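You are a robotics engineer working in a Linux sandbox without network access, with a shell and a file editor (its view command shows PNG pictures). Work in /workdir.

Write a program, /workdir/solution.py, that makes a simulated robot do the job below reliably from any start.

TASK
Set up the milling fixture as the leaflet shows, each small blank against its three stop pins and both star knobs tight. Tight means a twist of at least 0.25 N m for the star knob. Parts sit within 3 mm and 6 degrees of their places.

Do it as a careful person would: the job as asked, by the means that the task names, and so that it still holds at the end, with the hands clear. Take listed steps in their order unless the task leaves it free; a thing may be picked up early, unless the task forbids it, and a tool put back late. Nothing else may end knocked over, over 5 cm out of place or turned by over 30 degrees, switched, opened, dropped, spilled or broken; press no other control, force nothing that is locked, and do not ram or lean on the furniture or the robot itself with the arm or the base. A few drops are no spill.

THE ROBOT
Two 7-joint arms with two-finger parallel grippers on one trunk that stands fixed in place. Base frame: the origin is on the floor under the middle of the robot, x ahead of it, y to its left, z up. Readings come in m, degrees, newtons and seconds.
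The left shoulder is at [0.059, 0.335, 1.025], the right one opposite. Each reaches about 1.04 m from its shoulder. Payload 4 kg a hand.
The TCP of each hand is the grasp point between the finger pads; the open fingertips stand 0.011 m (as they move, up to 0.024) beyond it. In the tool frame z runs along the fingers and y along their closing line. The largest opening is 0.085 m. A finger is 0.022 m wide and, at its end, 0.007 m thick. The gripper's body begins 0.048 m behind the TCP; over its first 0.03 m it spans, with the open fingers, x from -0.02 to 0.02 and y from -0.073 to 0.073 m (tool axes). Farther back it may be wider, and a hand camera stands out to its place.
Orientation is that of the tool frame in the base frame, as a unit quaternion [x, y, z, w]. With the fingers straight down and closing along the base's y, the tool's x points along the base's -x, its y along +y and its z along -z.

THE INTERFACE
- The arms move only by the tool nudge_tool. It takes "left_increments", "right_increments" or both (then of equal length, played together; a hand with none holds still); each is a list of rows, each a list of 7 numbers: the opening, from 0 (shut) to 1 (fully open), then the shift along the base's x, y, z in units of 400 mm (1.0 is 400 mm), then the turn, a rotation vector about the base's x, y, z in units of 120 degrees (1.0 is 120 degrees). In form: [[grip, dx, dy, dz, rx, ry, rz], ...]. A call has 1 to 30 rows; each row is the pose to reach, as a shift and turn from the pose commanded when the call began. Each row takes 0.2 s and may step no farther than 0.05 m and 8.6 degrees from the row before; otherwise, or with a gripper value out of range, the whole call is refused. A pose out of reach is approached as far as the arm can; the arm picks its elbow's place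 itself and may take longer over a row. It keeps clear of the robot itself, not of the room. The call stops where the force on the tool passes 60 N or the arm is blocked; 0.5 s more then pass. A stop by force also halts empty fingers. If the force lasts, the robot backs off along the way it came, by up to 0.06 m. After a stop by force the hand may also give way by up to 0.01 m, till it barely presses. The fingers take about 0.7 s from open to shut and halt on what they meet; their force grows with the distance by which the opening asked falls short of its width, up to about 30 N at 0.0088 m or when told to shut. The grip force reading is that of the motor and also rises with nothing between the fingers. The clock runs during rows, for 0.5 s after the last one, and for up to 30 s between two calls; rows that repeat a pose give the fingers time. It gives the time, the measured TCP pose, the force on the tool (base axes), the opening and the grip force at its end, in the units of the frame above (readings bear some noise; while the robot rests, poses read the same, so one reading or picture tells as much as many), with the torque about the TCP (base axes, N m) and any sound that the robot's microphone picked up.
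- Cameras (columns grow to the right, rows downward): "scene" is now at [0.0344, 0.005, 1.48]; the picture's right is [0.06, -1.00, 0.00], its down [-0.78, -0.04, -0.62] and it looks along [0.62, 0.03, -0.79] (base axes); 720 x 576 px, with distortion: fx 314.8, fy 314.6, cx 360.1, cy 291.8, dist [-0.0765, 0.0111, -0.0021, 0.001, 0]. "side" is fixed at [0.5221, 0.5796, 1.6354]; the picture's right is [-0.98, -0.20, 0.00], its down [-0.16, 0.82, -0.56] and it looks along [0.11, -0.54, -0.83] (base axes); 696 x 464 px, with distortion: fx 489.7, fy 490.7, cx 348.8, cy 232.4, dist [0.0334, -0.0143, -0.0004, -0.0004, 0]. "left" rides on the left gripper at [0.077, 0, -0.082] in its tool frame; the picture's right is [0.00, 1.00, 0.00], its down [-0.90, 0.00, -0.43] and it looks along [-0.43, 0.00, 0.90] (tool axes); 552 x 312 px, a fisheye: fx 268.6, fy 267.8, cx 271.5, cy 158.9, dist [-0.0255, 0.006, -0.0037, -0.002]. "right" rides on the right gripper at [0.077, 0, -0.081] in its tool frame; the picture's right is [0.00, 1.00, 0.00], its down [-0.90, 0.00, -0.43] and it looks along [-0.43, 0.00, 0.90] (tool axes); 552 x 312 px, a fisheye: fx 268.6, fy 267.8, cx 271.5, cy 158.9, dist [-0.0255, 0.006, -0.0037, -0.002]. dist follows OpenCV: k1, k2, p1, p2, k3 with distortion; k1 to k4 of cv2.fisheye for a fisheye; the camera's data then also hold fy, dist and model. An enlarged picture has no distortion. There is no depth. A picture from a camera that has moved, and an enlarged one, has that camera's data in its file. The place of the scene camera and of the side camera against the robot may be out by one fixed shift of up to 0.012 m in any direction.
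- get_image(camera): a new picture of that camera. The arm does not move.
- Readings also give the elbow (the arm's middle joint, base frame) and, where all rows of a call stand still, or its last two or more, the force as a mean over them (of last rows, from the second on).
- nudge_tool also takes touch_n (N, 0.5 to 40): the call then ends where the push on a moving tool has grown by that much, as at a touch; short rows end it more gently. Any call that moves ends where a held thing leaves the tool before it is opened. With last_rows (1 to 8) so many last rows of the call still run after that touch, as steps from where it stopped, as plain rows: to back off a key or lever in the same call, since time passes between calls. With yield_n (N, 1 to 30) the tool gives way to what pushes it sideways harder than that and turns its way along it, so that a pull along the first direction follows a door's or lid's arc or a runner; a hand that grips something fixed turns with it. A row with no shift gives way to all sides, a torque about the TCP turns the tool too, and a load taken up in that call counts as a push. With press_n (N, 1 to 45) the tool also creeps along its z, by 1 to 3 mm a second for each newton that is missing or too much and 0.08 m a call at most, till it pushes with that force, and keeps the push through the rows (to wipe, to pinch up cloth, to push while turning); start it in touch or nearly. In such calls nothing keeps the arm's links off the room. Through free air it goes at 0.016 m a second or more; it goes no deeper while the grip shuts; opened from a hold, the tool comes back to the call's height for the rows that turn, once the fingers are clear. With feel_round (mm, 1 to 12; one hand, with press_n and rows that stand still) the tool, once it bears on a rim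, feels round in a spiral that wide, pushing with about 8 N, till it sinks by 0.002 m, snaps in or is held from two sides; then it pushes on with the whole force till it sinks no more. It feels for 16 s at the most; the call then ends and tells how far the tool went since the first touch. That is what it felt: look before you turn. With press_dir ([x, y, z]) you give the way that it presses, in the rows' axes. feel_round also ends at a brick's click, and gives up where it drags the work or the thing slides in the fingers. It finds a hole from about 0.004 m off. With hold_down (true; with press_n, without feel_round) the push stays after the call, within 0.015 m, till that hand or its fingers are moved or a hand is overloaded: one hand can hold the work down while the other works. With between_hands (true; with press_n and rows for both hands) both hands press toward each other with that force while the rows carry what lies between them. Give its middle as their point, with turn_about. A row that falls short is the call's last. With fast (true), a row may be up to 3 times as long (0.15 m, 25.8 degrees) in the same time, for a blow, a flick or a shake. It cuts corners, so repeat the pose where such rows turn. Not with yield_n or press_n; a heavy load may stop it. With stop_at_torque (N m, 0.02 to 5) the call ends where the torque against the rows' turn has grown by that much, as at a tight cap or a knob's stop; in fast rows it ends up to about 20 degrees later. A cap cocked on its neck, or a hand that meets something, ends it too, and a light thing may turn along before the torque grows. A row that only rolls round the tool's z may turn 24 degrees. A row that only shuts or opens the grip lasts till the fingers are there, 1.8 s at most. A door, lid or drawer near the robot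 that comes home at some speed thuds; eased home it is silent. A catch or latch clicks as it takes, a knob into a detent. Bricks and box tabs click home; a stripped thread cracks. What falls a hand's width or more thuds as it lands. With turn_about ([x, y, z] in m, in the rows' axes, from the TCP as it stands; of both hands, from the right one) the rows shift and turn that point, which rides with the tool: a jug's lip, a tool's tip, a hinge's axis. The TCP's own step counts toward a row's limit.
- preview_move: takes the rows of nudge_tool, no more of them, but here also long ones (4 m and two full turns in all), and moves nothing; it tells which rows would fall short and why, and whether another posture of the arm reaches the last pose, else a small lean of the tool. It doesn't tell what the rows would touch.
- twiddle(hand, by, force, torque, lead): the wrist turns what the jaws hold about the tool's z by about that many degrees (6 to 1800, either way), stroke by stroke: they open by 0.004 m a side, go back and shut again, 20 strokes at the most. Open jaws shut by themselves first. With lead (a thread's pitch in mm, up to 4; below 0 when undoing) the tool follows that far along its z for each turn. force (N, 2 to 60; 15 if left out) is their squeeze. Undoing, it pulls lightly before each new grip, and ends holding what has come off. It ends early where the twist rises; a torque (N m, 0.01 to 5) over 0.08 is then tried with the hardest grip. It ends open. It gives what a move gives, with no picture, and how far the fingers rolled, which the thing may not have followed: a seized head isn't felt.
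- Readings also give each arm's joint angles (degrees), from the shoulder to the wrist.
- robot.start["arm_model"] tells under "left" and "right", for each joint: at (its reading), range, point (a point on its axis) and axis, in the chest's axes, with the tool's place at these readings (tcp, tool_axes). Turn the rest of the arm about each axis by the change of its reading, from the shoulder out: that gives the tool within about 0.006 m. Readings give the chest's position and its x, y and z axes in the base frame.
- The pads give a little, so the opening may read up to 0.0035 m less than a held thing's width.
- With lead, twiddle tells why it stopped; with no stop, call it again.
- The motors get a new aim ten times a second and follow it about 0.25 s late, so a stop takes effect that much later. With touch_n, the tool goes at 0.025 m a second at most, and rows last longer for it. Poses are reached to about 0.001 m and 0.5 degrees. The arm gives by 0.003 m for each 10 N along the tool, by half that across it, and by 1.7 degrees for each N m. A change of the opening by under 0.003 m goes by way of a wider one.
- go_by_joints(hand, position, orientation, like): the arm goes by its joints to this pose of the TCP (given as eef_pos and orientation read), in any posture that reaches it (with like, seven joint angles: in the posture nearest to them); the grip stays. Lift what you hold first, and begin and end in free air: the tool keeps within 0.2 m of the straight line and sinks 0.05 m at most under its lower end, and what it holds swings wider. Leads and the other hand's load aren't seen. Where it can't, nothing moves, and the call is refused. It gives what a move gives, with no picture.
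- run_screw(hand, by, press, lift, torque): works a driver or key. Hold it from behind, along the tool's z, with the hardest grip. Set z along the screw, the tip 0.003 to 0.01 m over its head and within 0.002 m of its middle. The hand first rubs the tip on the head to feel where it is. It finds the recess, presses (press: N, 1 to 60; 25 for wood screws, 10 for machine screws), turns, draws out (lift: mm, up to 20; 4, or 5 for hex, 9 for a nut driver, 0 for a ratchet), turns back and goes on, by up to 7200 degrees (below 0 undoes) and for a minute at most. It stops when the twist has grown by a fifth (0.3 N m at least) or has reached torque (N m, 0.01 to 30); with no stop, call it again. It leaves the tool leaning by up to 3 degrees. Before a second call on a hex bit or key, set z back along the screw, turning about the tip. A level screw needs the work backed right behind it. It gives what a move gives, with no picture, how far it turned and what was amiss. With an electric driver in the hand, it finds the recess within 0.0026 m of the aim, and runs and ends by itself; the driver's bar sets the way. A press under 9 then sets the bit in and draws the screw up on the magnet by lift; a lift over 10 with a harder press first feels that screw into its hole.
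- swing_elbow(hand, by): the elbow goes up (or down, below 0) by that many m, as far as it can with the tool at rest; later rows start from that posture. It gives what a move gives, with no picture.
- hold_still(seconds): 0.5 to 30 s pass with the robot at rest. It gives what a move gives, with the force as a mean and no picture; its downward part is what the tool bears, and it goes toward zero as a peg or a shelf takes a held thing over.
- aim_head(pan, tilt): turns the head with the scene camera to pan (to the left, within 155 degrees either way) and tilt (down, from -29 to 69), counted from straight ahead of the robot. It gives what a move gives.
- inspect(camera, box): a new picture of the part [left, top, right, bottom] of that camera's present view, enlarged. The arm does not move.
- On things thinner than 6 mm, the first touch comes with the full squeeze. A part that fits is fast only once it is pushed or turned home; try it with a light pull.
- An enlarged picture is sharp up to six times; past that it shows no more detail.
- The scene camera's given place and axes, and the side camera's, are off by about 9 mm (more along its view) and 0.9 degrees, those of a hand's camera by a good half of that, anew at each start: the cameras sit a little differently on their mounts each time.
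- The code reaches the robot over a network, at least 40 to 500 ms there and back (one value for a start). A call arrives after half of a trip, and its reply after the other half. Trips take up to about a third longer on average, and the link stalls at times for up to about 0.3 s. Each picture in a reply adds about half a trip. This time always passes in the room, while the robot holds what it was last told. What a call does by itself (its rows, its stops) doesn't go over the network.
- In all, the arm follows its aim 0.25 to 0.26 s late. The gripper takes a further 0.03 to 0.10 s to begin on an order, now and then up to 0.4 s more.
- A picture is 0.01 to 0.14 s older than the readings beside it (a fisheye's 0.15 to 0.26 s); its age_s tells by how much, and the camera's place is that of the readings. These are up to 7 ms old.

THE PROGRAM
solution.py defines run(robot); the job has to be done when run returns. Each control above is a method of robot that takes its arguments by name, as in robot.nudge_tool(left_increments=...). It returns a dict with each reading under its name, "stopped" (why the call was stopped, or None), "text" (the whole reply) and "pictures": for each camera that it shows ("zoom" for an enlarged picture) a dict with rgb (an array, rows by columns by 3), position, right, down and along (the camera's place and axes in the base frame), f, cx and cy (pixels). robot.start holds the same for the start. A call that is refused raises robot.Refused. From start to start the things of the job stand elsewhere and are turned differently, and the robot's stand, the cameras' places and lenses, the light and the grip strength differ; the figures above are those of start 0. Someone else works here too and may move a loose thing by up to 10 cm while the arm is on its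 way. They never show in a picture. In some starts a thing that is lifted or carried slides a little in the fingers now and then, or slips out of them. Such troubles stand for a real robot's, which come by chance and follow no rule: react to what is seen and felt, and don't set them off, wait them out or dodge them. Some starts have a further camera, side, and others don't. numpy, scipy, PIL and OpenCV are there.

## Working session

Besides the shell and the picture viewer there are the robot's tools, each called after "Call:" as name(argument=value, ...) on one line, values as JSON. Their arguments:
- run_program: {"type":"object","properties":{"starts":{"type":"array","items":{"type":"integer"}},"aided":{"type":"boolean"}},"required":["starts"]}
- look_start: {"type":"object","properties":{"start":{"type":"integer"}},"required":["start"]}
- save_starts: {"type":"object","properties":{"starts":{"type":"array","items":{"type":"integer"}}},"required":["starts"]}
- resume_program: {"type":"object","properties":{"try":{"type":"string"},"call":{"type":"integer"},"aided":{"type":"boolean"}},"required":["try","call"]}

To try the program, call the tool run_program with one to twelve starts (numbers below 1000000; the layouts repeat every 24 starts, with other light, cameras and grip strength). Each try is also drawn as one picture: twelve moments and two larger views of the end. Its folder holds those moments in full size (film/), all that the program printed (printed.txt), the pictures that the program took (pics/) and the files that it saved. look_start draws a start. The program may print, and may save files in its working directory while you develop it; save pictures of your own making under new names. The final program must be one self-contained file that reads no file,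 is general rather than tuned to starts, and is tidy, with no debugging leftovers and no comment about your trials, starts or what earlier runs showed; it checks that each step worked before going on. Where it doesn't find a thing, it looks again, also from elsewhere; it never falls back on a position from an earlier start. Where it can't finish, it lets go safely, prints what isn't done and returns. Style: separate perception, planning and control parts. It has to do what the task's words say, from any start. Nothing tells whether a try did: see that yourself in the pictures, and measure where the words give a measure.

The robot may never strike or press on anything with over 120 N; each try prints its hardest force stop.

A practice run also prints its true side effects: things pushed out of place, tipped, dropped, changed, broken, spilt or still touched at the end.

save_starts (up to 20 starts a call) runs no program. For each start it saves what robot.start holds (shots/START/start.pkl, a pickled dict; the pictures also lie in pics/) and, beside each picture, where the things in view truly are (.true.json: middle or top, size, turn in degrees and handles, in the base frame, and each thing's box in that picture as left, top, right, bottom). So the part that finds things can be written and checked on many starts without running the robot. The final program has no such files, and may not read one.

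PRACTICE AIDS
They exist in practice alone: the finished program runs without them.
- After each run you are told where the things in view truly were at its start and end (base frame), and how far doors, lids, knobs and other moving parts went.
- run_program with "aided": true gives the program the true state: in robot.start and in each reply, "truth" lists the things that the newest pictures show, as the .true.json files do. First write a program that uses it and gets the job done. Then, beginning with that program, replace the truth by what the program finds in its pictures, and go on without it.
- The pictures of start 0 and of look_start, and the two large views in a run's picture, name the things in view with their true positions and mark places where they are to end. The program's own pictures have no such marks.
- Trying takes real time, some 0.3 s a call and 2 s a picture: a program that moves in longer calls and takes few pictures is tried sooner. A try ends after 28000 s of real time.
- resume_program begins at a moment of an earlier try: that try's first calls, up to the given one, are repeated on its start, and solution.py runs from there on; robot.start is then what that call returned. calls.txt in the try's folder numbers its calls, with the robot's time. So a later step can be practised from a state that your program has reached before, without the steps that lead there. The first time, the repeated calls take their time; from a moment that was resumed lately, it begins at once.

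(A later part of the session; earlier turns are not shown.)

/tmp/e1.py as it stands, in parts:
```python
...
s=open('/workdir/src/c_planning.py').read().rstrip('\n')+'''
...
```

Call:
run_program(starts=[44,36,37,38,39,40,41,42,43,45,46,47])

```text
start 44: the program ran to its end; ended at 1172 s after 645 calls; force stops 0; side effects: none; picture: runs/052_start44/film.png
truly, at the start (base frame, m): rest button middle [0.58, 0.358, 0.759], turned -95.0 degrees; rest button middle [0.576, 0.312, 0.759], turned -95.0 degrees; rest button middle [0.572, 0.266, 0.759], turned -95.0 degrees; rest button middle [0.626, 0.354, 0.759], turned -95.0 degrees; rest button middle [0.622, 0.308, 0.759], turned -95.0 degrees; rest button middle [0.618, 0.262, 0.759], turned -95.0 degrees; stop pin middle [0.584, -0.159, 0.767], turned -89.0 degrees; stop pin middle [0.585, -0.205, 0.767], turned -89.0 degrees; stop pin middle [0.586, -0.251, 0.767], turned -89.0 degrees; stop pin middle [0.63, -0.157, 0.767], turned -89.0 degrees; stop pin middle [0.631, -0.203, 0.767], turned -89.0 degrees; stop pin middle [0.632, -0.249, 0.767], turned -89.0 degrees; small blank middle [0.882, 0.233, 0.75], turned -81.0 degrees; bridge clamp middle [0.668, 0.195, 0.747], turned 2.0 degrees; thick washer middle [0.601, 0.057, 0.754], turned -72.0 degrees; small blank middle [0.804, -0.111, 0.75], turned -67.0 degrees
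truly, at the end (base frame, m): rest button middle [0.689, 0.08, 0.764], turned -104.0 degrees; rest button middle [0.723, -0.014, 0.764], turned -76.0 degrees; rest button middle [0.755, 0.08, 0.764], turned -120.0 degrees; rest button middle [0.723, 0.094, 0.764], turned -120.0 degrees; rest button middle [0.755, 0.0, 0.764], turned -75.0 degrees; rest button middle [0.689, 0.0, 0.765], turned -75.0 degrees; stop pin middle [0.759, 0.113, 0.773], turned -58.0 degrees; stop pin middle [0.689, 0.113, 0.773], turned -58.0 degrees; stop pin middle [0.689, -0.032, 0.773], turned -45.0 degrees; stop pin middle [0.782, 0.084, 0.773], turned -56.0 degrees; stop pin middle [0.781, -0.004, 0.773], turned -75.0 degrees; stop pin middle [0.759, -0.032, 0.773], turned -76.0 degrees; small blank middle [0.726, 0.085, 0.786], turned -90.0 degrees; bridge clamp middle [0.694, 0.041, 0.803], turned -90.0 degrees; thick washer middle [0.758, 0.041, 0.812], turned -60.0 degrees; small blank middle [0.725, -0.004, 0.786], turned -90.0 degrees
The fixture is set up.

start 36: the program ran to its end; ended at 1097 s after 582 calls; force stops 0; side effects: none; picture: runs/052_start36/film.png
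truly, at the start (base frame, m): rest button middle [0.598, 0.357, 0.759], turned -111.0 degrees; rest button middle [0.581, 0.314, 0.759], turned -111.0 degrees; rest button middle [0.565, 0.271, 0.759], turned -111.0 degrees; rest button middle [0.641, 0.34, 0.759], turned -111.0 degrees; rest button middle [0.624, 0.297, 0.759], turned -111.0 degrees; rest button middle [0.608, 0.254, 0.759], turned -111.0 degrees; stop pin middle [0.601, -0.181, 0.767], turned -91.0 degrees; stop pin middle [0.6, -0.227, 0.767], turned -91.0 degrees; stop pin middle [0.599, -0.273, 0.767], turned -91.0 degrees; stop pin middle [0.647, -0.181, 0.767], turned -91.0 degrees; stop pin middle [0.646, -0.227, 0.767], turned -91.0 degrees; stop pin middle [0.645, -0.273, 0.767], turned -91.0 degrees; small blank middle [0.762, 0.238, 0.75], turned -84.0 degrees; bridge clamp middle [0.761, 0.327, 0.747], turned -28.0 degrees; thick washer middle [0.622, 0.085, 0.754], turned -94.0 degrees; small blank middle [0.743, -0.121, 0.75], turned -81.0 degrees
truly, at the end (base frame, m): rest button middle [0.723, 0.094, 0.764], turned -150.0 degrees; rest button middle [0.755, 0.08, 0.764], turned -135.0 degrees; rest button middle [0.755, 0.0, 0.764], turned -90.0 degrees; rest button middle [0.689, 0.08, 0.764], turned -120.0 degrees; rest button middle [0.689, 0.0, 0.764], turned -90.0 degrees; rest button middle [0.723, -0.014, 0.764], turned -90.0 degrees; stop pin middle [0.759, 0.112, 0.773], turned -59.0 degrees; stop pin middle [0.689, 0.112, 0.773], turned -56.0 degrees; stop pin middle [0.689, -0.033, 0.773], turned -44.0 degrees; stop pin middle [0.781, 0.084, 0.773], turned -58.0 degrees; stop pin middle [0.781, -0.004, 0.773], turned -75.0 degrees; stop pin middle [0.759, -0.032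, 0.773], turned -75.0 degrees; small blank middle [0.725, 0.084, 0.786], turned -90.0 degrees; bridge clamp middle [0.757, 0.041, 0.803], turned -90.0 degrees; thick washer middle [0.693, 0.04, 0.812], turned -120.0 degrees; small blank middle [0.725, -0.005, 0.786], turned -90.0 degrees
The fixture is set up.

start 37: the program ran to its end; ended at 1095 s after 557 calls; force stops 0; side effects: none; picture: runs/052_start37/film.png
truly, at the start (base frame, m): rest button middle [0.57, 0.343, 0.759], turned -90.0 degrees; rest button middle [0.57, 0.297, 0.759], turned -90.0 degrees; rest button middle [0.57, 0.251, 0.759], turned -90.0 degrees; rest button middle [0.616, 0.343, 0.759], turned -90.0 degrees; rest button middle [0.616, 0.297, 0.759], turned -90.0 degrees; rest button middle [0.616, 0.251, 0.759], turned -90.0 degrees; stop pin middle [0.623, -0.194, 0.767], turned -89.0 degrees; stop pin middle [0.624, -0.24, 0.767], turned -89.0 degrees; stop pin middle [0.625, -0.286, 0.767], turned -89.0 degrees; stop pin middle [0.669, -0.193, 0.767], turned -89.0 degrees; stop pin middle [0.67, -0.239, 0.767], turned -89.0 degrees; stop pin middle [0.671, -0.285, 0.767], turned -89.0 degrees; small blank middle [0.708, 0.234, 0.75], turned -100.0 degrees; bridge clamp middle [0.764, 0.303, 0.747], turned -10.0 degrees; thick washer middle [0.62, 0.078, 0.754], turned -97.0 degrees; small blank middle [0.694, -0.129, 0.75], turned -89.0 degrees
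truly, at the end (base frame, m): rest button middle [0.723, -0.014, 0.764], turned -75.0 degrees; rest button middle [0.755, 0.08, 0.764], turned -119.0 degrees; rest button middle [0.723, 0.094, 0.764], turned -105.0 degrees; rest button middle [0.755, 0.0, 0.764], turned -75.0 degrees; rest button middle [0.689, 0.0, 0.765], turned -75.0 degrees; rest button middle [0.689, 0.08, 0.764], turned -91.0 degrees; stop pin middle [0.781, 0.084, 0.773], turned -60.0 degrees; stop pin middle [0.759, -0.032, 0.773], turned -90.0 degrees; stop pin middle [0.782, -0.004, 0.773], turned -61.0 degrees; stop pin middle [0.759, 0.112, 0.773], turned -62.0 degrees; stop pin middle [0.689, -0.033, 0.773], turned -45.0 degrees; stop pin middle [0.689, 0.112, 0.773], turned -45.0 degrees; small blank middle [0.725, 0.084, 0.786], turned -90.0 degrees; bridge clamp middle [0.757, 0.04, 0.803], turned -90.0 degrees; thick washer middle [0.693, 0.04, 0.812], turned -120.0 degrees; small blank middle [0.726, -0.005, 0.786], turned -90.0 degrees
Trying again, as the bridge clamp is not where it should be.
The fixture is set up.

start 38: the program ran to its end; ended at 1377 s after 711 calls; force stops 0; side effects: none; picture: runs/052_start38/film.png
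truly, at the start (base frame, m): rest button middle [0.585, 0.345, 0.759], turned -86.0 degrees; rest button middle [0.589, 0.299, 0.759], turned -86.0 degrees; rest button middle [0.592, 0.253, 0.759], turned -86.0 degrees; rest button middle [0.631, 0.348, 0.759], turned -86.0 degrees; rest button middle [0.635, 0.302, 0.759], turned -86.0 degrees; rest button middle [0.638, 0.256, 0.759], turned -86.0 degrees; stop pin middle [0.568, -0.181, 0.767], turned -72.0 degrees; stop pin middle [0.583, -0.225, 0.767], turned -72.0 degrees; stop pin middle [0.597, -0.268, 0.767], turned -72.0 degrees; stop pin middle [0.612, -0.167, 0.767], turned -72.0 degrees; stop pin middle [0.626, -0.21, 0.767], turned -72.0 degrees; stop pin middle [0.64, -0.254, 0.767], turned -72.0 degrees; small blank middle [0.829, 0.188, 0.75], turned -96.0 degrees; bridge clamp middle [0.693, 0.18, 0.747], turned 11.0 degrees; thick washer middle [0.588, 0.079, 0.754], turned -104.0 degrees; small blank middle [0.832, -0.16, 0.75], turned -102.0 degrees
truly, at the end (base frame, m): rest button middle [0.755, 0.08, 0.764], turned -121.0 degrees; rest button middle [0.723, 0.094, 0.764], turned -106.0 degrees; rest button middle [0.755, 0.0, 0.764], turned -62.0 degrees; rest button middle [0.723, -0.014, 0.764], turned -75.0 degrees; rest button middle [0.689, 0.08, 0.764], turned -49.0 degrees; rest button middle [0.689, 0.0, 0.764], turned -61.0 degrees; stop pin middle [0.759, 0.113, 0.773], turned -45.0 degrees; stop pin middle [0.689, -0.032, 0.773], turned -30.0 degrees; stop pin middle [0.689, 0.112, 0.773], turned -33.0 degrees; stop pin middle [0.781, 0.084, 0.773], turned -45.0 degrees; stop pin middle [0.759, -0.032, 0.773], turned -73.0 degrees; stop pin middle [0.782, -0.004,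 0.773], turned -23.0 degrees; small blank middle [0.725, 0.085, 0.786], turned -90.0 degrees; bridge clamp middle [0.694, 0.04, 0.803], turned -90.0 degrees; thick washer middle [0.757, 0.04, 0.812], turned -128.0 degrees; small blank middle [0.726, -0.004, 0.786], turned -90.0 degrees
Trying again, as a rest button slipped out of the fingers.
Trying again, as the stop pin did not go home.
Trying again, as the stop pin did not go home.
The fixture is set up.

start 39: the program ran to its end; ended at 1453 s after 684 calls; force stops 0; side effects: none; picture: runs/052_start39/film.png
truly, at the start (base frame, m): rest button middle [0.588, 0.319, 0.759], turned -105.0 degrees; rest button middle [0.576, 0.274, 0.759], turned -105.0 degrees; rest button middle [0.564, 0.23, 0.759], turned -105.0 degrees; rest button middle [0.632, 0.307, 0.759], turned -105.0 degrees; rest button middle [0.621, 0.262, 0.759], turned -105.0 degrees; rest button middle [0.609, 0.218, 0.759], turned -105.0 degrees; stop pin middle [0.564, -0.202, 0.767], turned -55.0 degrees; stop pin middle [0.59, -0.24, 0.767], turned -55.0 degrees; stop pin middle [0.616, -0.277, 0.767], turned -55.0 degrees; stop pin middle [0.602, -0.176, 0.767], turned -55.0 degrees; stop pin middle [0.628, -0.213, 0.767], turned -55.0 degrees; stop pin middle [0.654, -0.251, 0.767], turned -55.0 degrees; small blank middle [0.773, 0.256, 0.75], turned -93.0 degrees; bridge clamp middle [0.762, 0.183, 0.747], turned 5.0 degrees; thick washer middle [0.555, 0.048, 0.754], turned -52.0 degrees; small blank middle [0.785, -0.114, 0.75], turned -92.0 degrees
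truly, at the end (base frame, m): rest button middle [0.689, 0.0, 0.765], turned -89.0 degrees; rest button middle [0.723, 0.094, 0.764], turned -135.0 degrees; rest button middle [0.723, -0.014, 0.764], turned -136.0 degrees; rest button middle [0.755, 0.08, 0.764], turned -135.0 degrees; rest button middle [0.689, 0.08, 0.765], turned -119.0 degrees; rest button middle [0.755, 0.0, 0.764], turned -135.0 degrees; stop pin middle [0.759, 0.112, 0.773], turned -14.0 degrees; stop pin middle [0.759, -0.032, 0.773], turned -45.0 degrees; stop pin middle [0.689, 0.112, 0.773], turned -15.0 degrees; stop pin middle [0.782, 0.084, 0.773], turned -33.0 degrees; stop pin middle [0.689, -0.032, 0.773], turned -1.0 degrees; stop pin middle [0.782, -0.004, 0.773], turned -32.0 degrees; small blank middle [0.726, 0.084, 0.786], turned -90.0 degrees; bridge clamp middle [0.693, 0.04, 0.803], turned -90.0 degrees; thick washer middle [0.757, 0.041, 0.812], turned -60.0 degrees; small blank middle [0.726, -0.004, 0.786], turned -90.0 degrees
Trying again, as the small blank does not lie snug against its pins.
The fixture is set up.

start 40: the program ran to its end; ended at 1180 s after 619 calls; force stops 0; side effects: none; picture: runs/052_start40/film.png
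truly, at the start (base frame, m): rest button middle [0.584, 0.354, 0.759], turned -89.0 degrees; rest button middle [0.584, 0.308, 0.759], turned -89.0 degrees; rest button middle [0.585, 0.262, 0.759], turned -89.0 degrees; rest button middle [0.63, 0.355, 0.759], turned -89.0 degrees; rest button middle [0.63, 0.309, 0.759], turned -89.0 degrees; rest button middle [0.631, 0.263, 0.759], turned -89.0 degrees; stop pin middle [0.538, -0.142, 0.767], turned -88.0 degrees; stop pin middle [0.54, -0.188, 0.767], turned -88.0 degrees; stop pin middle [0.541, -0.234, 0.767], turned -88.0 degrees; stop pin middle [0.584, -0.14, 0.767], turned -88.0 degrees; stop pin middle [0.586, -0.186, 0.767], turned -88.0 degrees; stop pin middle [0.587, -0.232, 0.767], turned -88.0 degrees; small blank middle [0.744, 0.227, 0.75], turned -124.0 degrees; bridge clamp middle [0.886, 0.197, 0.747], turned 7.0 degrees; thick washer middle [0.556, 0.067, 0.754], turned -93.0 degrees; small blank middle [0.82, -0.138, 0.75], turned -125.0 degrees
truly, at the end (base frame, m): rest button middle [0.723, -0.014, 0.764], turned -74.0 degrees; rest button middle [0.755, 0.08, 0.764], turned -120.0 degrees; rest button middle [0.723, 0.094, 0.764], turned -105.0 degrees; rest button middle [0.755, 0.0, 0.764], turned -75.0 degrees; rest button middle [0.689, 0.0, 0.765], turned -76.0 degrees; rest button middle [0.689, 0.08, 0.764], turned -90.0 degrees; stop pin middle [0.759, 0.113, 0.773], turned -48.0 degrees; stop pin middle [0.689, 0.112, 0.773], turned -59.0 degrees; stop pin middle [0.759, -0.032, 0.773], turned -91.0 degrees; stop pin middle [0.781, -0.004, 0.773], turned -59.0 degrees; stop pin middle [0.781, 0.084, 0.773], turned -58.0 degrees; stop pin middle [0.689, -0.032, 0.773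], turned -43.0 degrees; small blank middle [0.725, 0.084, 0.786], turned -90.0 degrees; bridge clamp middle [0.757, 0.04, 0.803], turned -90.0 degrees; thick washer middle [0.757, 0.041, 0.812], turned -105.0 degrees; small blank middle [0.726, -0.004, 0.786], turned -90.0 degrees
Trying again, as the small blank is not where it should be.
Trying again, as the small blank does not lie snug against its pins.
The fixture is set up.

start 41: the program ran to its end; ended at 1066 s after 572 calls; force stops 0; side effects: none; picture: runs/052_start41/film.png
truly, at the start (base frame, m): rest button middle [0.582, 0.315, 0.759], turned -90.0 degrees; rest button middle [0.582, 0.269, 0.759], turned -90.0 degrees; rest button middle [0.582, 0.223, 0.759], turned -90.0 degrees; rest button middle [0.628, 0.315, 0.759], turned -90.0 degrees; rest button middle [0.628, 0.269, 0.759], turned -90.0 degrees; rest button middle [0.628, 0.223, 0.759], turned -90.0 degrees; stop pin middle [0.601, -0.145, 0.767], turned -83.0 degrees; stop pin middle [0.606, -0.19, 0.767], turned -83.0 degrees; stop pin middle [0.611, -0.236, 0.767], turned -83.0 degrees; stop pin middle [0.646, -0.139, 0.767], turned -83.0 degrees; stop pin middle [0.652, -0.185, 0.767], turned -83.0 degrees; stop pin middle [0.657, -0.231, 0.767], turned -83.0 degrees; small blank middle [0.762, 0.207, 0.75], turned -67.0 degrees; bridge clamp middle [0.789, 0.354, 0.747], turned 21.0 degrees; thick washer middle [0.589, 0.083, 0.754], turned -103.0 degrees; small blank middle [0.786, -0.158, 0.75], turned -77.0 degrees
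truly, at the end (base frame, m): rest button middle [0.755, 0.08, 0.764], turned -120.0 degrees; rest button middle [0.689, 0.08, 0.764], turned -105.0 degrees; rest button middle [0.755, 0.0, 0.764], turned -120.0 degrees; rest button middle [0.689, 0.0, 0.764], turned -74.0 degrees; rest button middle [0.723, 0.094, 0.764], turned -120.0 degrees; rest button middle [0.723, -0.014, 0.764], turned -120.0 degrees; stop pin middle [0.781, 0.084, 0.773], turned -59.0 degrees; stop pin middle [0.759, -0.032, 0.773], turned -90.0 degrees; stop pin middle [0.782, -0.004, 0.773], turned -60.0 degrees; stop pin middle [0.759, 0.112, 0.773], turned -59.0 degrees; stop pin middle [0.689, -0.032, 0.773], turned -31.0 degrees; stop pin middle [0.689, 0.113, 0.773], turned -45.0 degrees; small blank middle [0.726, -0.004, 0.786], turned -90.0 degrees; bridge clamp middle [0.757, 0.039, 0.803], turned -90.0 degrees; thick washer middle [0.756, 0.04, 0.812], turned -120.0 degrees; small blank middle [0.725, 0.084, 0.786], turned -90.0 degrees
The fixture is set up.

start 42: the program ran to its end; ended at 1070 s after 524 calls; force stops 0; side effects: none; picture: runs/052_start42/film.png
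truly, at the start (base frame, m): rest button middle [0.611, 0.314, 0.759], turned -85.0 degrees; rest button middle [0.614, 0.268, 0.759], turned -85.0 degrees; rest button middle [0.618, 0.222, 0.759], turned -85.0 degrees; rest button middle [0.656, 0.317, 0.759], turned -85.0 degrees; rest button middle [0.66, 0.271, 0.759], turned -85.0 degrees; rest button middle [0.664, 0.226, 0.759], turned -85.0 degrees; stop pin middle [0.644, -0.165, 0.767], turned -90.0 degrees; stop pin middle [0.644, -0.211, 0.767], turned -90.0 degrees; stop pin middle [0.644, -0.257, 0.767], turned -90.0 degrees; stop pin middle [0.69, -0.165, 0.767], turned -90.0 degrees; stop pin middle [0.69, -0.211, 0.767], turned -90.0 degrees; stop pin middle [0.69, -0.257, 0.767], turned -90.0 degrees; small blank middle [0.765, 0.223, 0.75], turned -87.0 degrees; bridge clamp middle [0.778, 0.335, 0.747], turned -24.0 degrees; thick washer middle [0.61, 0.082, 0.754], turned -91.0 degrees; small blank middle [0.811, -0.155, 0.75], turned -90.0 degrees
truly, at the end (base frame, m): rest button middle [0.689, 0.08, 0.764], turned -105.0 degrees; rest button middle [0.689, 0.0, 0.764], turned -60.0 degrees; rest button middle [0.755, 0.0, 0.764], turned -118.0 degrees; rest button middle [0.723, 0.094, 0.764], turned -120.0 degrees; rest button middle [0.755, 0.08, 0.764], turned -105.0 degrees; rest button middle [0.723, -0.014, 0.764], turned -120.0 degrees; stop pin middle [0.759, 0.112, 0.773], turned -60.0 degrees; stop pin middle [0.689, 0.112, 0.773], turned -58.0 degrees; stop pin middle [0.689, -0.032, 0.773], turned -45.0 degrees; stop pin middle [0.781, 0.084, 0.773], turned -60.0 degrees; stop pin middle [0.781, -0.004, 0.773], turned -75.0 degrees; stop pin middle [0.759, -0.033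, 0.773], turned -76.0 degrees; small blank middle [0.725, 0.084, 0.786], turned -90.0 degrees; bridge clamp middle [0.757, 0.041, 0.803], turned -90.0 degrees; thick washer middle [0.758, 0.04, 0.812], turned -120.0 degrees; small blank middle [0.725, -0.004, 0.786], turned -90.0 degrees
The fixture is set up.

start 43: the program ran to its end; ended at 1151 s after 605 calls; force stops 0; side effects: none; picture: runs/052_start43/film.png
truly, at the start (base frame, m): rest button middle [0.576, 0.341, 0.759], turned -99.0 degrees; rest button middle [0.569, 0.296, 0.759], turned -99.0 degrees; rest button middle [0.562, 0.25, 0.759], turned -99.0 degrees; rest button middle [0.622, 0.334, 0.759], turned -99.0 degrees; rest button middle [0.614, 0.288, 0.759], turned -99.0 degrees; rest button middle [0.607, 0.243, 0.759], turned -99.0 degrees; stop pin middle [0.582, -0.182, 0.767], turned -98.0 degrees; stop pin middle [0.576, -0.228, 0.767], turned -98.0 degrees; stop pin middle [0.569, -0.273, 0.767], turned -98.0 degrees; stop pin middle [0.628, -0.188, 0.767], turned -98.0 degrees; stop pin middle [0.621, -0.234, 0.767], turned -98.0 degrees; stop pin middle [0.615, -0.28, 0.767], turned -98.0 degrees; small blank middle [0.75, 0.202, 0.75], turned -108.0 degrees; bridge clamp middle [0.786, 0.301, 0.747], turned -3.0 degrees; thick washer middle [0.55, 0.056, 0.754], turned -80.0 degrees; small blank middle [0.832, -0.145, 0.75], turned -108.0 degrees
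truly, at the end (base frame, m): rest button middle [0.723, 0.094, 0.764], turned -135.0 degrees; rest button middle [0.755, 0.08, 0.764], turned -121.0 degrees; rest button middle [0.723, -0.014, 0.764], turned -75.0 degrees; rest button middle [0.689, 0.08, 0.765], turned -119.0 degrees; rest button middle [0.689, 0.0, 0.765], turned -75.0 degrees; rest button middle [0.755, 0.0, 0.764], turned -135.0 degrees; stop pin middle [0.759, 0.112, 0.773], turned -60.0 degrees; stop pin middle [0.759, -0.032, 0.773], turned -88.0 degrees; stop pin middle [0.781, 0.084, 0.773], turned -58.0 degrees; stop pin middle [0.689, -0.033, 0.773], turned -44.0 degrees; stop pin middle [0.781, -0.004, 0.773], turned -75.0 degrees; stop pin middle [0.689, 0.112, 0.773], turned -57.0 degrees; small blank middle [0.725, -0.005, 0.786], turned -90.0 degrees; bridge clamp middle [0.756, 0.04, 0.803], turned -90.0 degrees; thick washer middle [0.693, 0.041, 0.813], turned -60.0 degrees; small blank middle [0.725, 0.084, 0.786], turned -90.0 degrees
The fixture is set up.

start 45: the program ran to its end; ended at 1365 s after 637 calls; force stops 0; side effects: none; picture: runs/052_start45/film.png
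truly, at the start (base frame, m): rest button middle [0.589, 0.336, 0.759], turned -107.0 degrees; rest button middle [0.576, 0.292, 0.759], turned -107.0 degrees; rest button middle [0.562, 0.248, 0.759], turned -107.0 degrees; rest button middle [0.633, 0.322, 0.759], turned -107.0 degrees; rest button middle [0.62, 0.279, 0.759], turned -107.0 degrees; rest button middle [0.606, 0.235, 0.759], turned -107.0 degrees; stop pin middle [0.575, -0.161, 0.767], turned -86.0 degrees; stop pin middle [0.578, -0.207, 0.767], turned -86.0 degrees; stop pin middle [0.58, -0.253, 0.767], turned -86.0 degrees; stop pin middle [0.621, -0.158, 0.767], turned -86.0 degrees; stop pin middle [0.624, -0.204, 0.767], turned -86.0 degrees; stop pin middle [0.626, -0.25, 0.767], turned -86.0 degrees; small blank middle [0.771, 0.236, 0.75], turned -75.0 degrees; bridge clamp middle [0.755, 0.311, 0.747], turned 7.0 degrees; thick washer middle [0.578, 0.046, 0.754], turned -87.0 degrees; small blank middle [0.78, -0.174, 0.75], turned -99.0 degrees
truly, at the end (base frame, m): rest button middle [0.755, 0.08, 0.764], turned -134.0 degrees; rest button middle [0.689, 0.0, 0.764], turned -89.0 degrees; rest button middle [0.689, 0.08, 0.764], turned -120.0 degrees; rest button middle [0.723, -0.014, 0.764], turned -86.0 degrees; rest button middle [0.723, 0.094, 0.765], turned -134.0 degrees; rest button middle [0.755, 0.0, 0.764], turned -135.0 degrees; stop pin middle [0.781, 0.084, 0.773], turned -59.0 degrees; stop pin middle [0.689, 0.112, 0.773], turned -58.0 degrees; stop pin middle [0.689, -0.032, 0.773], turned -29.0 degrees; stop pin middle [0.759, 0.112, 0.773], turned -57.0 degrees; stop pin middle [0.759, -0.032, 0.773], turned -89.0 degrees; stop pin middle [0.781, -0.004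, 0.773], turned -59.0 degrees; small blank middle [0.726, 0.084, 0.786], turned -90.0 degrees; bridge clamp middle [0.757, 0.041, 0.803], turned -90.0 degrees; thick washer middle [0.757, 0.04, 0.812], turned -120.0 degrees; small blank middle [0.725, -0.004, 0.786], turned -90.0 degrees
Trying again, as the small blank does not lie snug against its pins.
Trying again, as the small blank does not lie snug against its pins.
The fixture is set up.

start 46: the program ran to its end; ended at 1382 s after 599 calls; force stops 0; side effects: none; picture: runs/052_start46/film.png
truly, at the start (base frame, m): rest button middle [0.575, 0.311, 0.759], turned -60.0 degrees; rest button middle [0.598, 0.271, 0.759], turned -60.0 degrees; rest button middle [0.62, 0.231, 0.759], turned -60.0 degrees; rest button middle [0.615, 0.334, 0.759], turned -60.0 degrees; rest button middle [0.638, 0.294, 0.759], turned -60.0 degrees; rest button middle [0.66, 0.254, 0.759], turned -60.0 degrees; stop pin middle [0.605, -0.186, 0.767], turned -97.0 degrees; stop pin middle [0.6, -0.231, 0.767], turned -97.0 degrees; stop pin middle [0.594, -0.277, 0.767], turned -97.0 degrees; stop pin middle [0.651, -0.191, 0.767], turned -97.0 degrees; stop pin middle [0.645, -0.237, 0.767], turned -97.0 degrees; stop pin middle [0.64, -0.283, 0.767], turned -97.0 degrees; small blank middle [0.778, 0.255, 0.75], turned -88.0 degrees; bridge clamp middle [0.778, 0.334, 0.747], turned 23.0 degrees; thick washer middle [0.596, 0.076, 0.754], turned -76.0 degrees; small blank middle [0.744, -0.114, 0.75], turned -83.0 degrees
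truly, at the end (base frame, m): rest button middle [0.689, 0.0, 0.764], turned -44.0 degrees; rest button middle [0.723, 0.094, 0.764], turned -89.0 degrees; rest button middle [0.755, 0.0, 0.764], turned -91.0 degrees; rest button middle [0.723, -0.014, 0.764], turned -44.0 degrees; rest button middle [0.755, 0.08, 0.764], turned -88.0 degrees; rest button middle [0.689, 0.08, 0.765], turned -73.0 degrees; stop pin middle [0.759, 0.113, 0.773], turned -61.0 degrees; stop pin middle [0.781, -0.004, 0.773], turned -75.0 degrees; stop pin middle [0.689, 0.113, 0.773], turned -59.0 degrees; stop pin middle [0.689, -0.032, 0.773], turned -61.0 degrees; stop pin middle [0.782, 0.084, 0.773], turned -60.0 degrees; stop pin middle [0.759, -0.032, 0.773], turned -83.0 degrees; small blank middle [0.726, 0.085, 0.786], turned -90.0 degrees; bridge clamp middle [0.757, 0.041, 0.803], turned -90.0 degrees; thick washer middle [0.693, 0.04, 0.812], turned -75.0 degrees; small blank middle [0.725, -0.004, 0.786], turned -90.0 degrees
Trying again, as the small blank does not lie snug against its pins.
The fixture is set up.

start 47: the program ran to its end; ended at 1426 s after 688 calls; force stops 0; side effects: none; picture: runs/052_start47/film.png
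truly, at the start (base frame, m): rest button middle [0.549, 0.302, 0.759], turned -63.0 degrees; rest button middle [0.57, 0.261, 0.759], turned -63.0 degrees; rest button middle [0.591, 0.22, 0.759], turned -63.0 degrees; rest button middle [0.59, 0.323, 0.759], turned -63.0 degrees; rest button middle [0.611, 0.282, 0.759], turned -63.0 degrees; rest button middle [0.632, 0.242, 0.759], turned -63.0 degrees; stop pin middle [0.641, -0.123, 0.767], turned -97.0 degrees; stop pin middle [0.635, -0.169, 0.767], turned -97.0 degrees; stop pin middle [0.629, -0.215, 0.767], turned -97.0 degrees; stop pin middle [0.686, -0.129, 0.767], turned -97.0 degrees; stop pin middle [0.681, -0.175, 0.767], turned -97.0 degrees; stop pin middle [0.675, -0.22, 0.767], turned -97.0 degrees; small blank middle [0.736, 0.214, 0.75], turned -108.0 degrees; bridge clamp middle [0.844, 0.304, 0.747], turned -23.0 degrees; thick washer middle [0.601, 0.071, 0.754], turned -85.0 degrees; small blank middle [0.786, -0.12, 0.75], turned -89.0 degrees
truly, at the end (base frame, m): rest button middle [0.723, -0.014, 0.764], turned -44.0 degrees; rest button middle [0.723, 0.094, 0.764], turned -89.0 degrees; rest button middle [0.755, 0.0, 0.764], turned -90.0 degrees; rest button middle [0.689, 0.0, 0.765], turned -45.0 degrees; rest button middle [0.755, 0.08, 0.764], turned -90.0 degrees; rest button middle [0.689, 0.08, 0.765], turned -74.0 degrees; stop pin middle [0.781, 0.084, 0.773], turned -73.0 degrees; stop pin middle [0.689, -0.032, 0.773], turned -59.0 degrees; stop pin middle [0.782, -0.004, 0.773], turned -80.0 degrees; stop pin middle [0.759, 0.113, 0.773], turned -59.0 degrees; stop pin middle [0.759, -0.032, 0.773], turned -79.0 degrees; stop pin middle [0.689, 0.112, 0.773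], turned -59.0 degrees; small blank middle [0.725, 0.085, 0.786], turned -90.0 degrees; bridge clamp middle [0.756, 0.04, 0.803], turned -90.0 degrees; thick washer middle [0.693, 0.04, 0.813], turned -120.0 degrees; small blank middle [0.726, -0.004, 0.786], turned -90.0 degrees
Trying again, as the small blank does not lie snug against its pins.
The fixture is set up.
```

```bash
cd /workdir; cat dev/mont.py; ls runs/052_start44/pics | tail -4; python3 - <<'E'
import cv2,glob,numpy as np
for run in ('052','051'):
    ims=[]
    for d in sorted(glob.glob(f'/workdir/runs/{run}_start*')):
        p=sorted(glob.glob(d+'/pics/*.png'),key=lambda s:int(s.split('/')[-1].split('_')[0]))[-1]
        im=cv2.imread(p); im=cv2.resize(im,(480,int(480*im.shape[0]/im.shape[1]))); o=np.zeros((300,480,3),'u1'); o[:min(300,im.shape[0])]=im[:300]
        cv2.putText(o,d.split('_')[-1],(5,20),0,0.7,(0,255,255),2); ims.append(o)
    cv2.imwrite(f'/tmp/ends{run}.png',np.vstack([np.hstack(ims[i:i+3]) for i in range(0,12,3)]))
E
tail -25 runs/052_start44/calls.txt | cut -c1-260
```

```text
import sys,numpy as np
from PIL import Image
def mont(ims,out,cols=4,size=None):
    ims=[Image.fromarray(i) if isinstance(i,np.ndarray) else Image.open(i).convert('RGB') for i in ims]
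    if size: ims=[i.resize((size,int(i.height*size/i.width)),Image.LANCZOS) for i in ims]
    w=max(i.width for i in ims); h=max(i.height for i in ims); cols=min(cols,len(ims))
    W=Image.new('RGB',(w*cols,h*((len(ims)+cols-1)//cols)))
    for k,i in enumerate(ims): W.paste(i,(k%cols*w,k//cols*h))
    W.save(out)
if __name__=='__main__': mont(sys.argv[4:],sys.argv[1],int(sys.argv[2]),int(sys.argv[3]))
704_zoom.json
704_zoom.png
705_zoom.json
705_zoom.png
621 1133.0 s nudge_tool
622 1134.5 s nudge_tool
623 1137.3 s nudge_tool
624 1138.5 s nudge_tool
625 1141.1 s nudge_tool
626 1142.5 s nudge_tool
627 1145.2 s nudge_tool
628 1146.4 s nudge_tool
629 1148.9 s nudge_tool
630 1150.3 s nudge_tool
631 1151.7 s nudge_tool
632 1153.1 s nudge_tool
633 1154.5 s nudge_tool
634 1155.8 s nudge_tool
635 1157.2 s nudge_tool
636 1158.6 s nudge_tool
637 1160.0 s nudge_tool
638 1161.3 s nudge_tool
639 1162.7 s nudge_tool
640 1164.5 s nudge_tool
641 1166.3 s nudge_tool
642 1170.1 s nudge_tool
643 1170.2 s inspect
644 1170.3 s inspect
645 1172.4 s inspect
```

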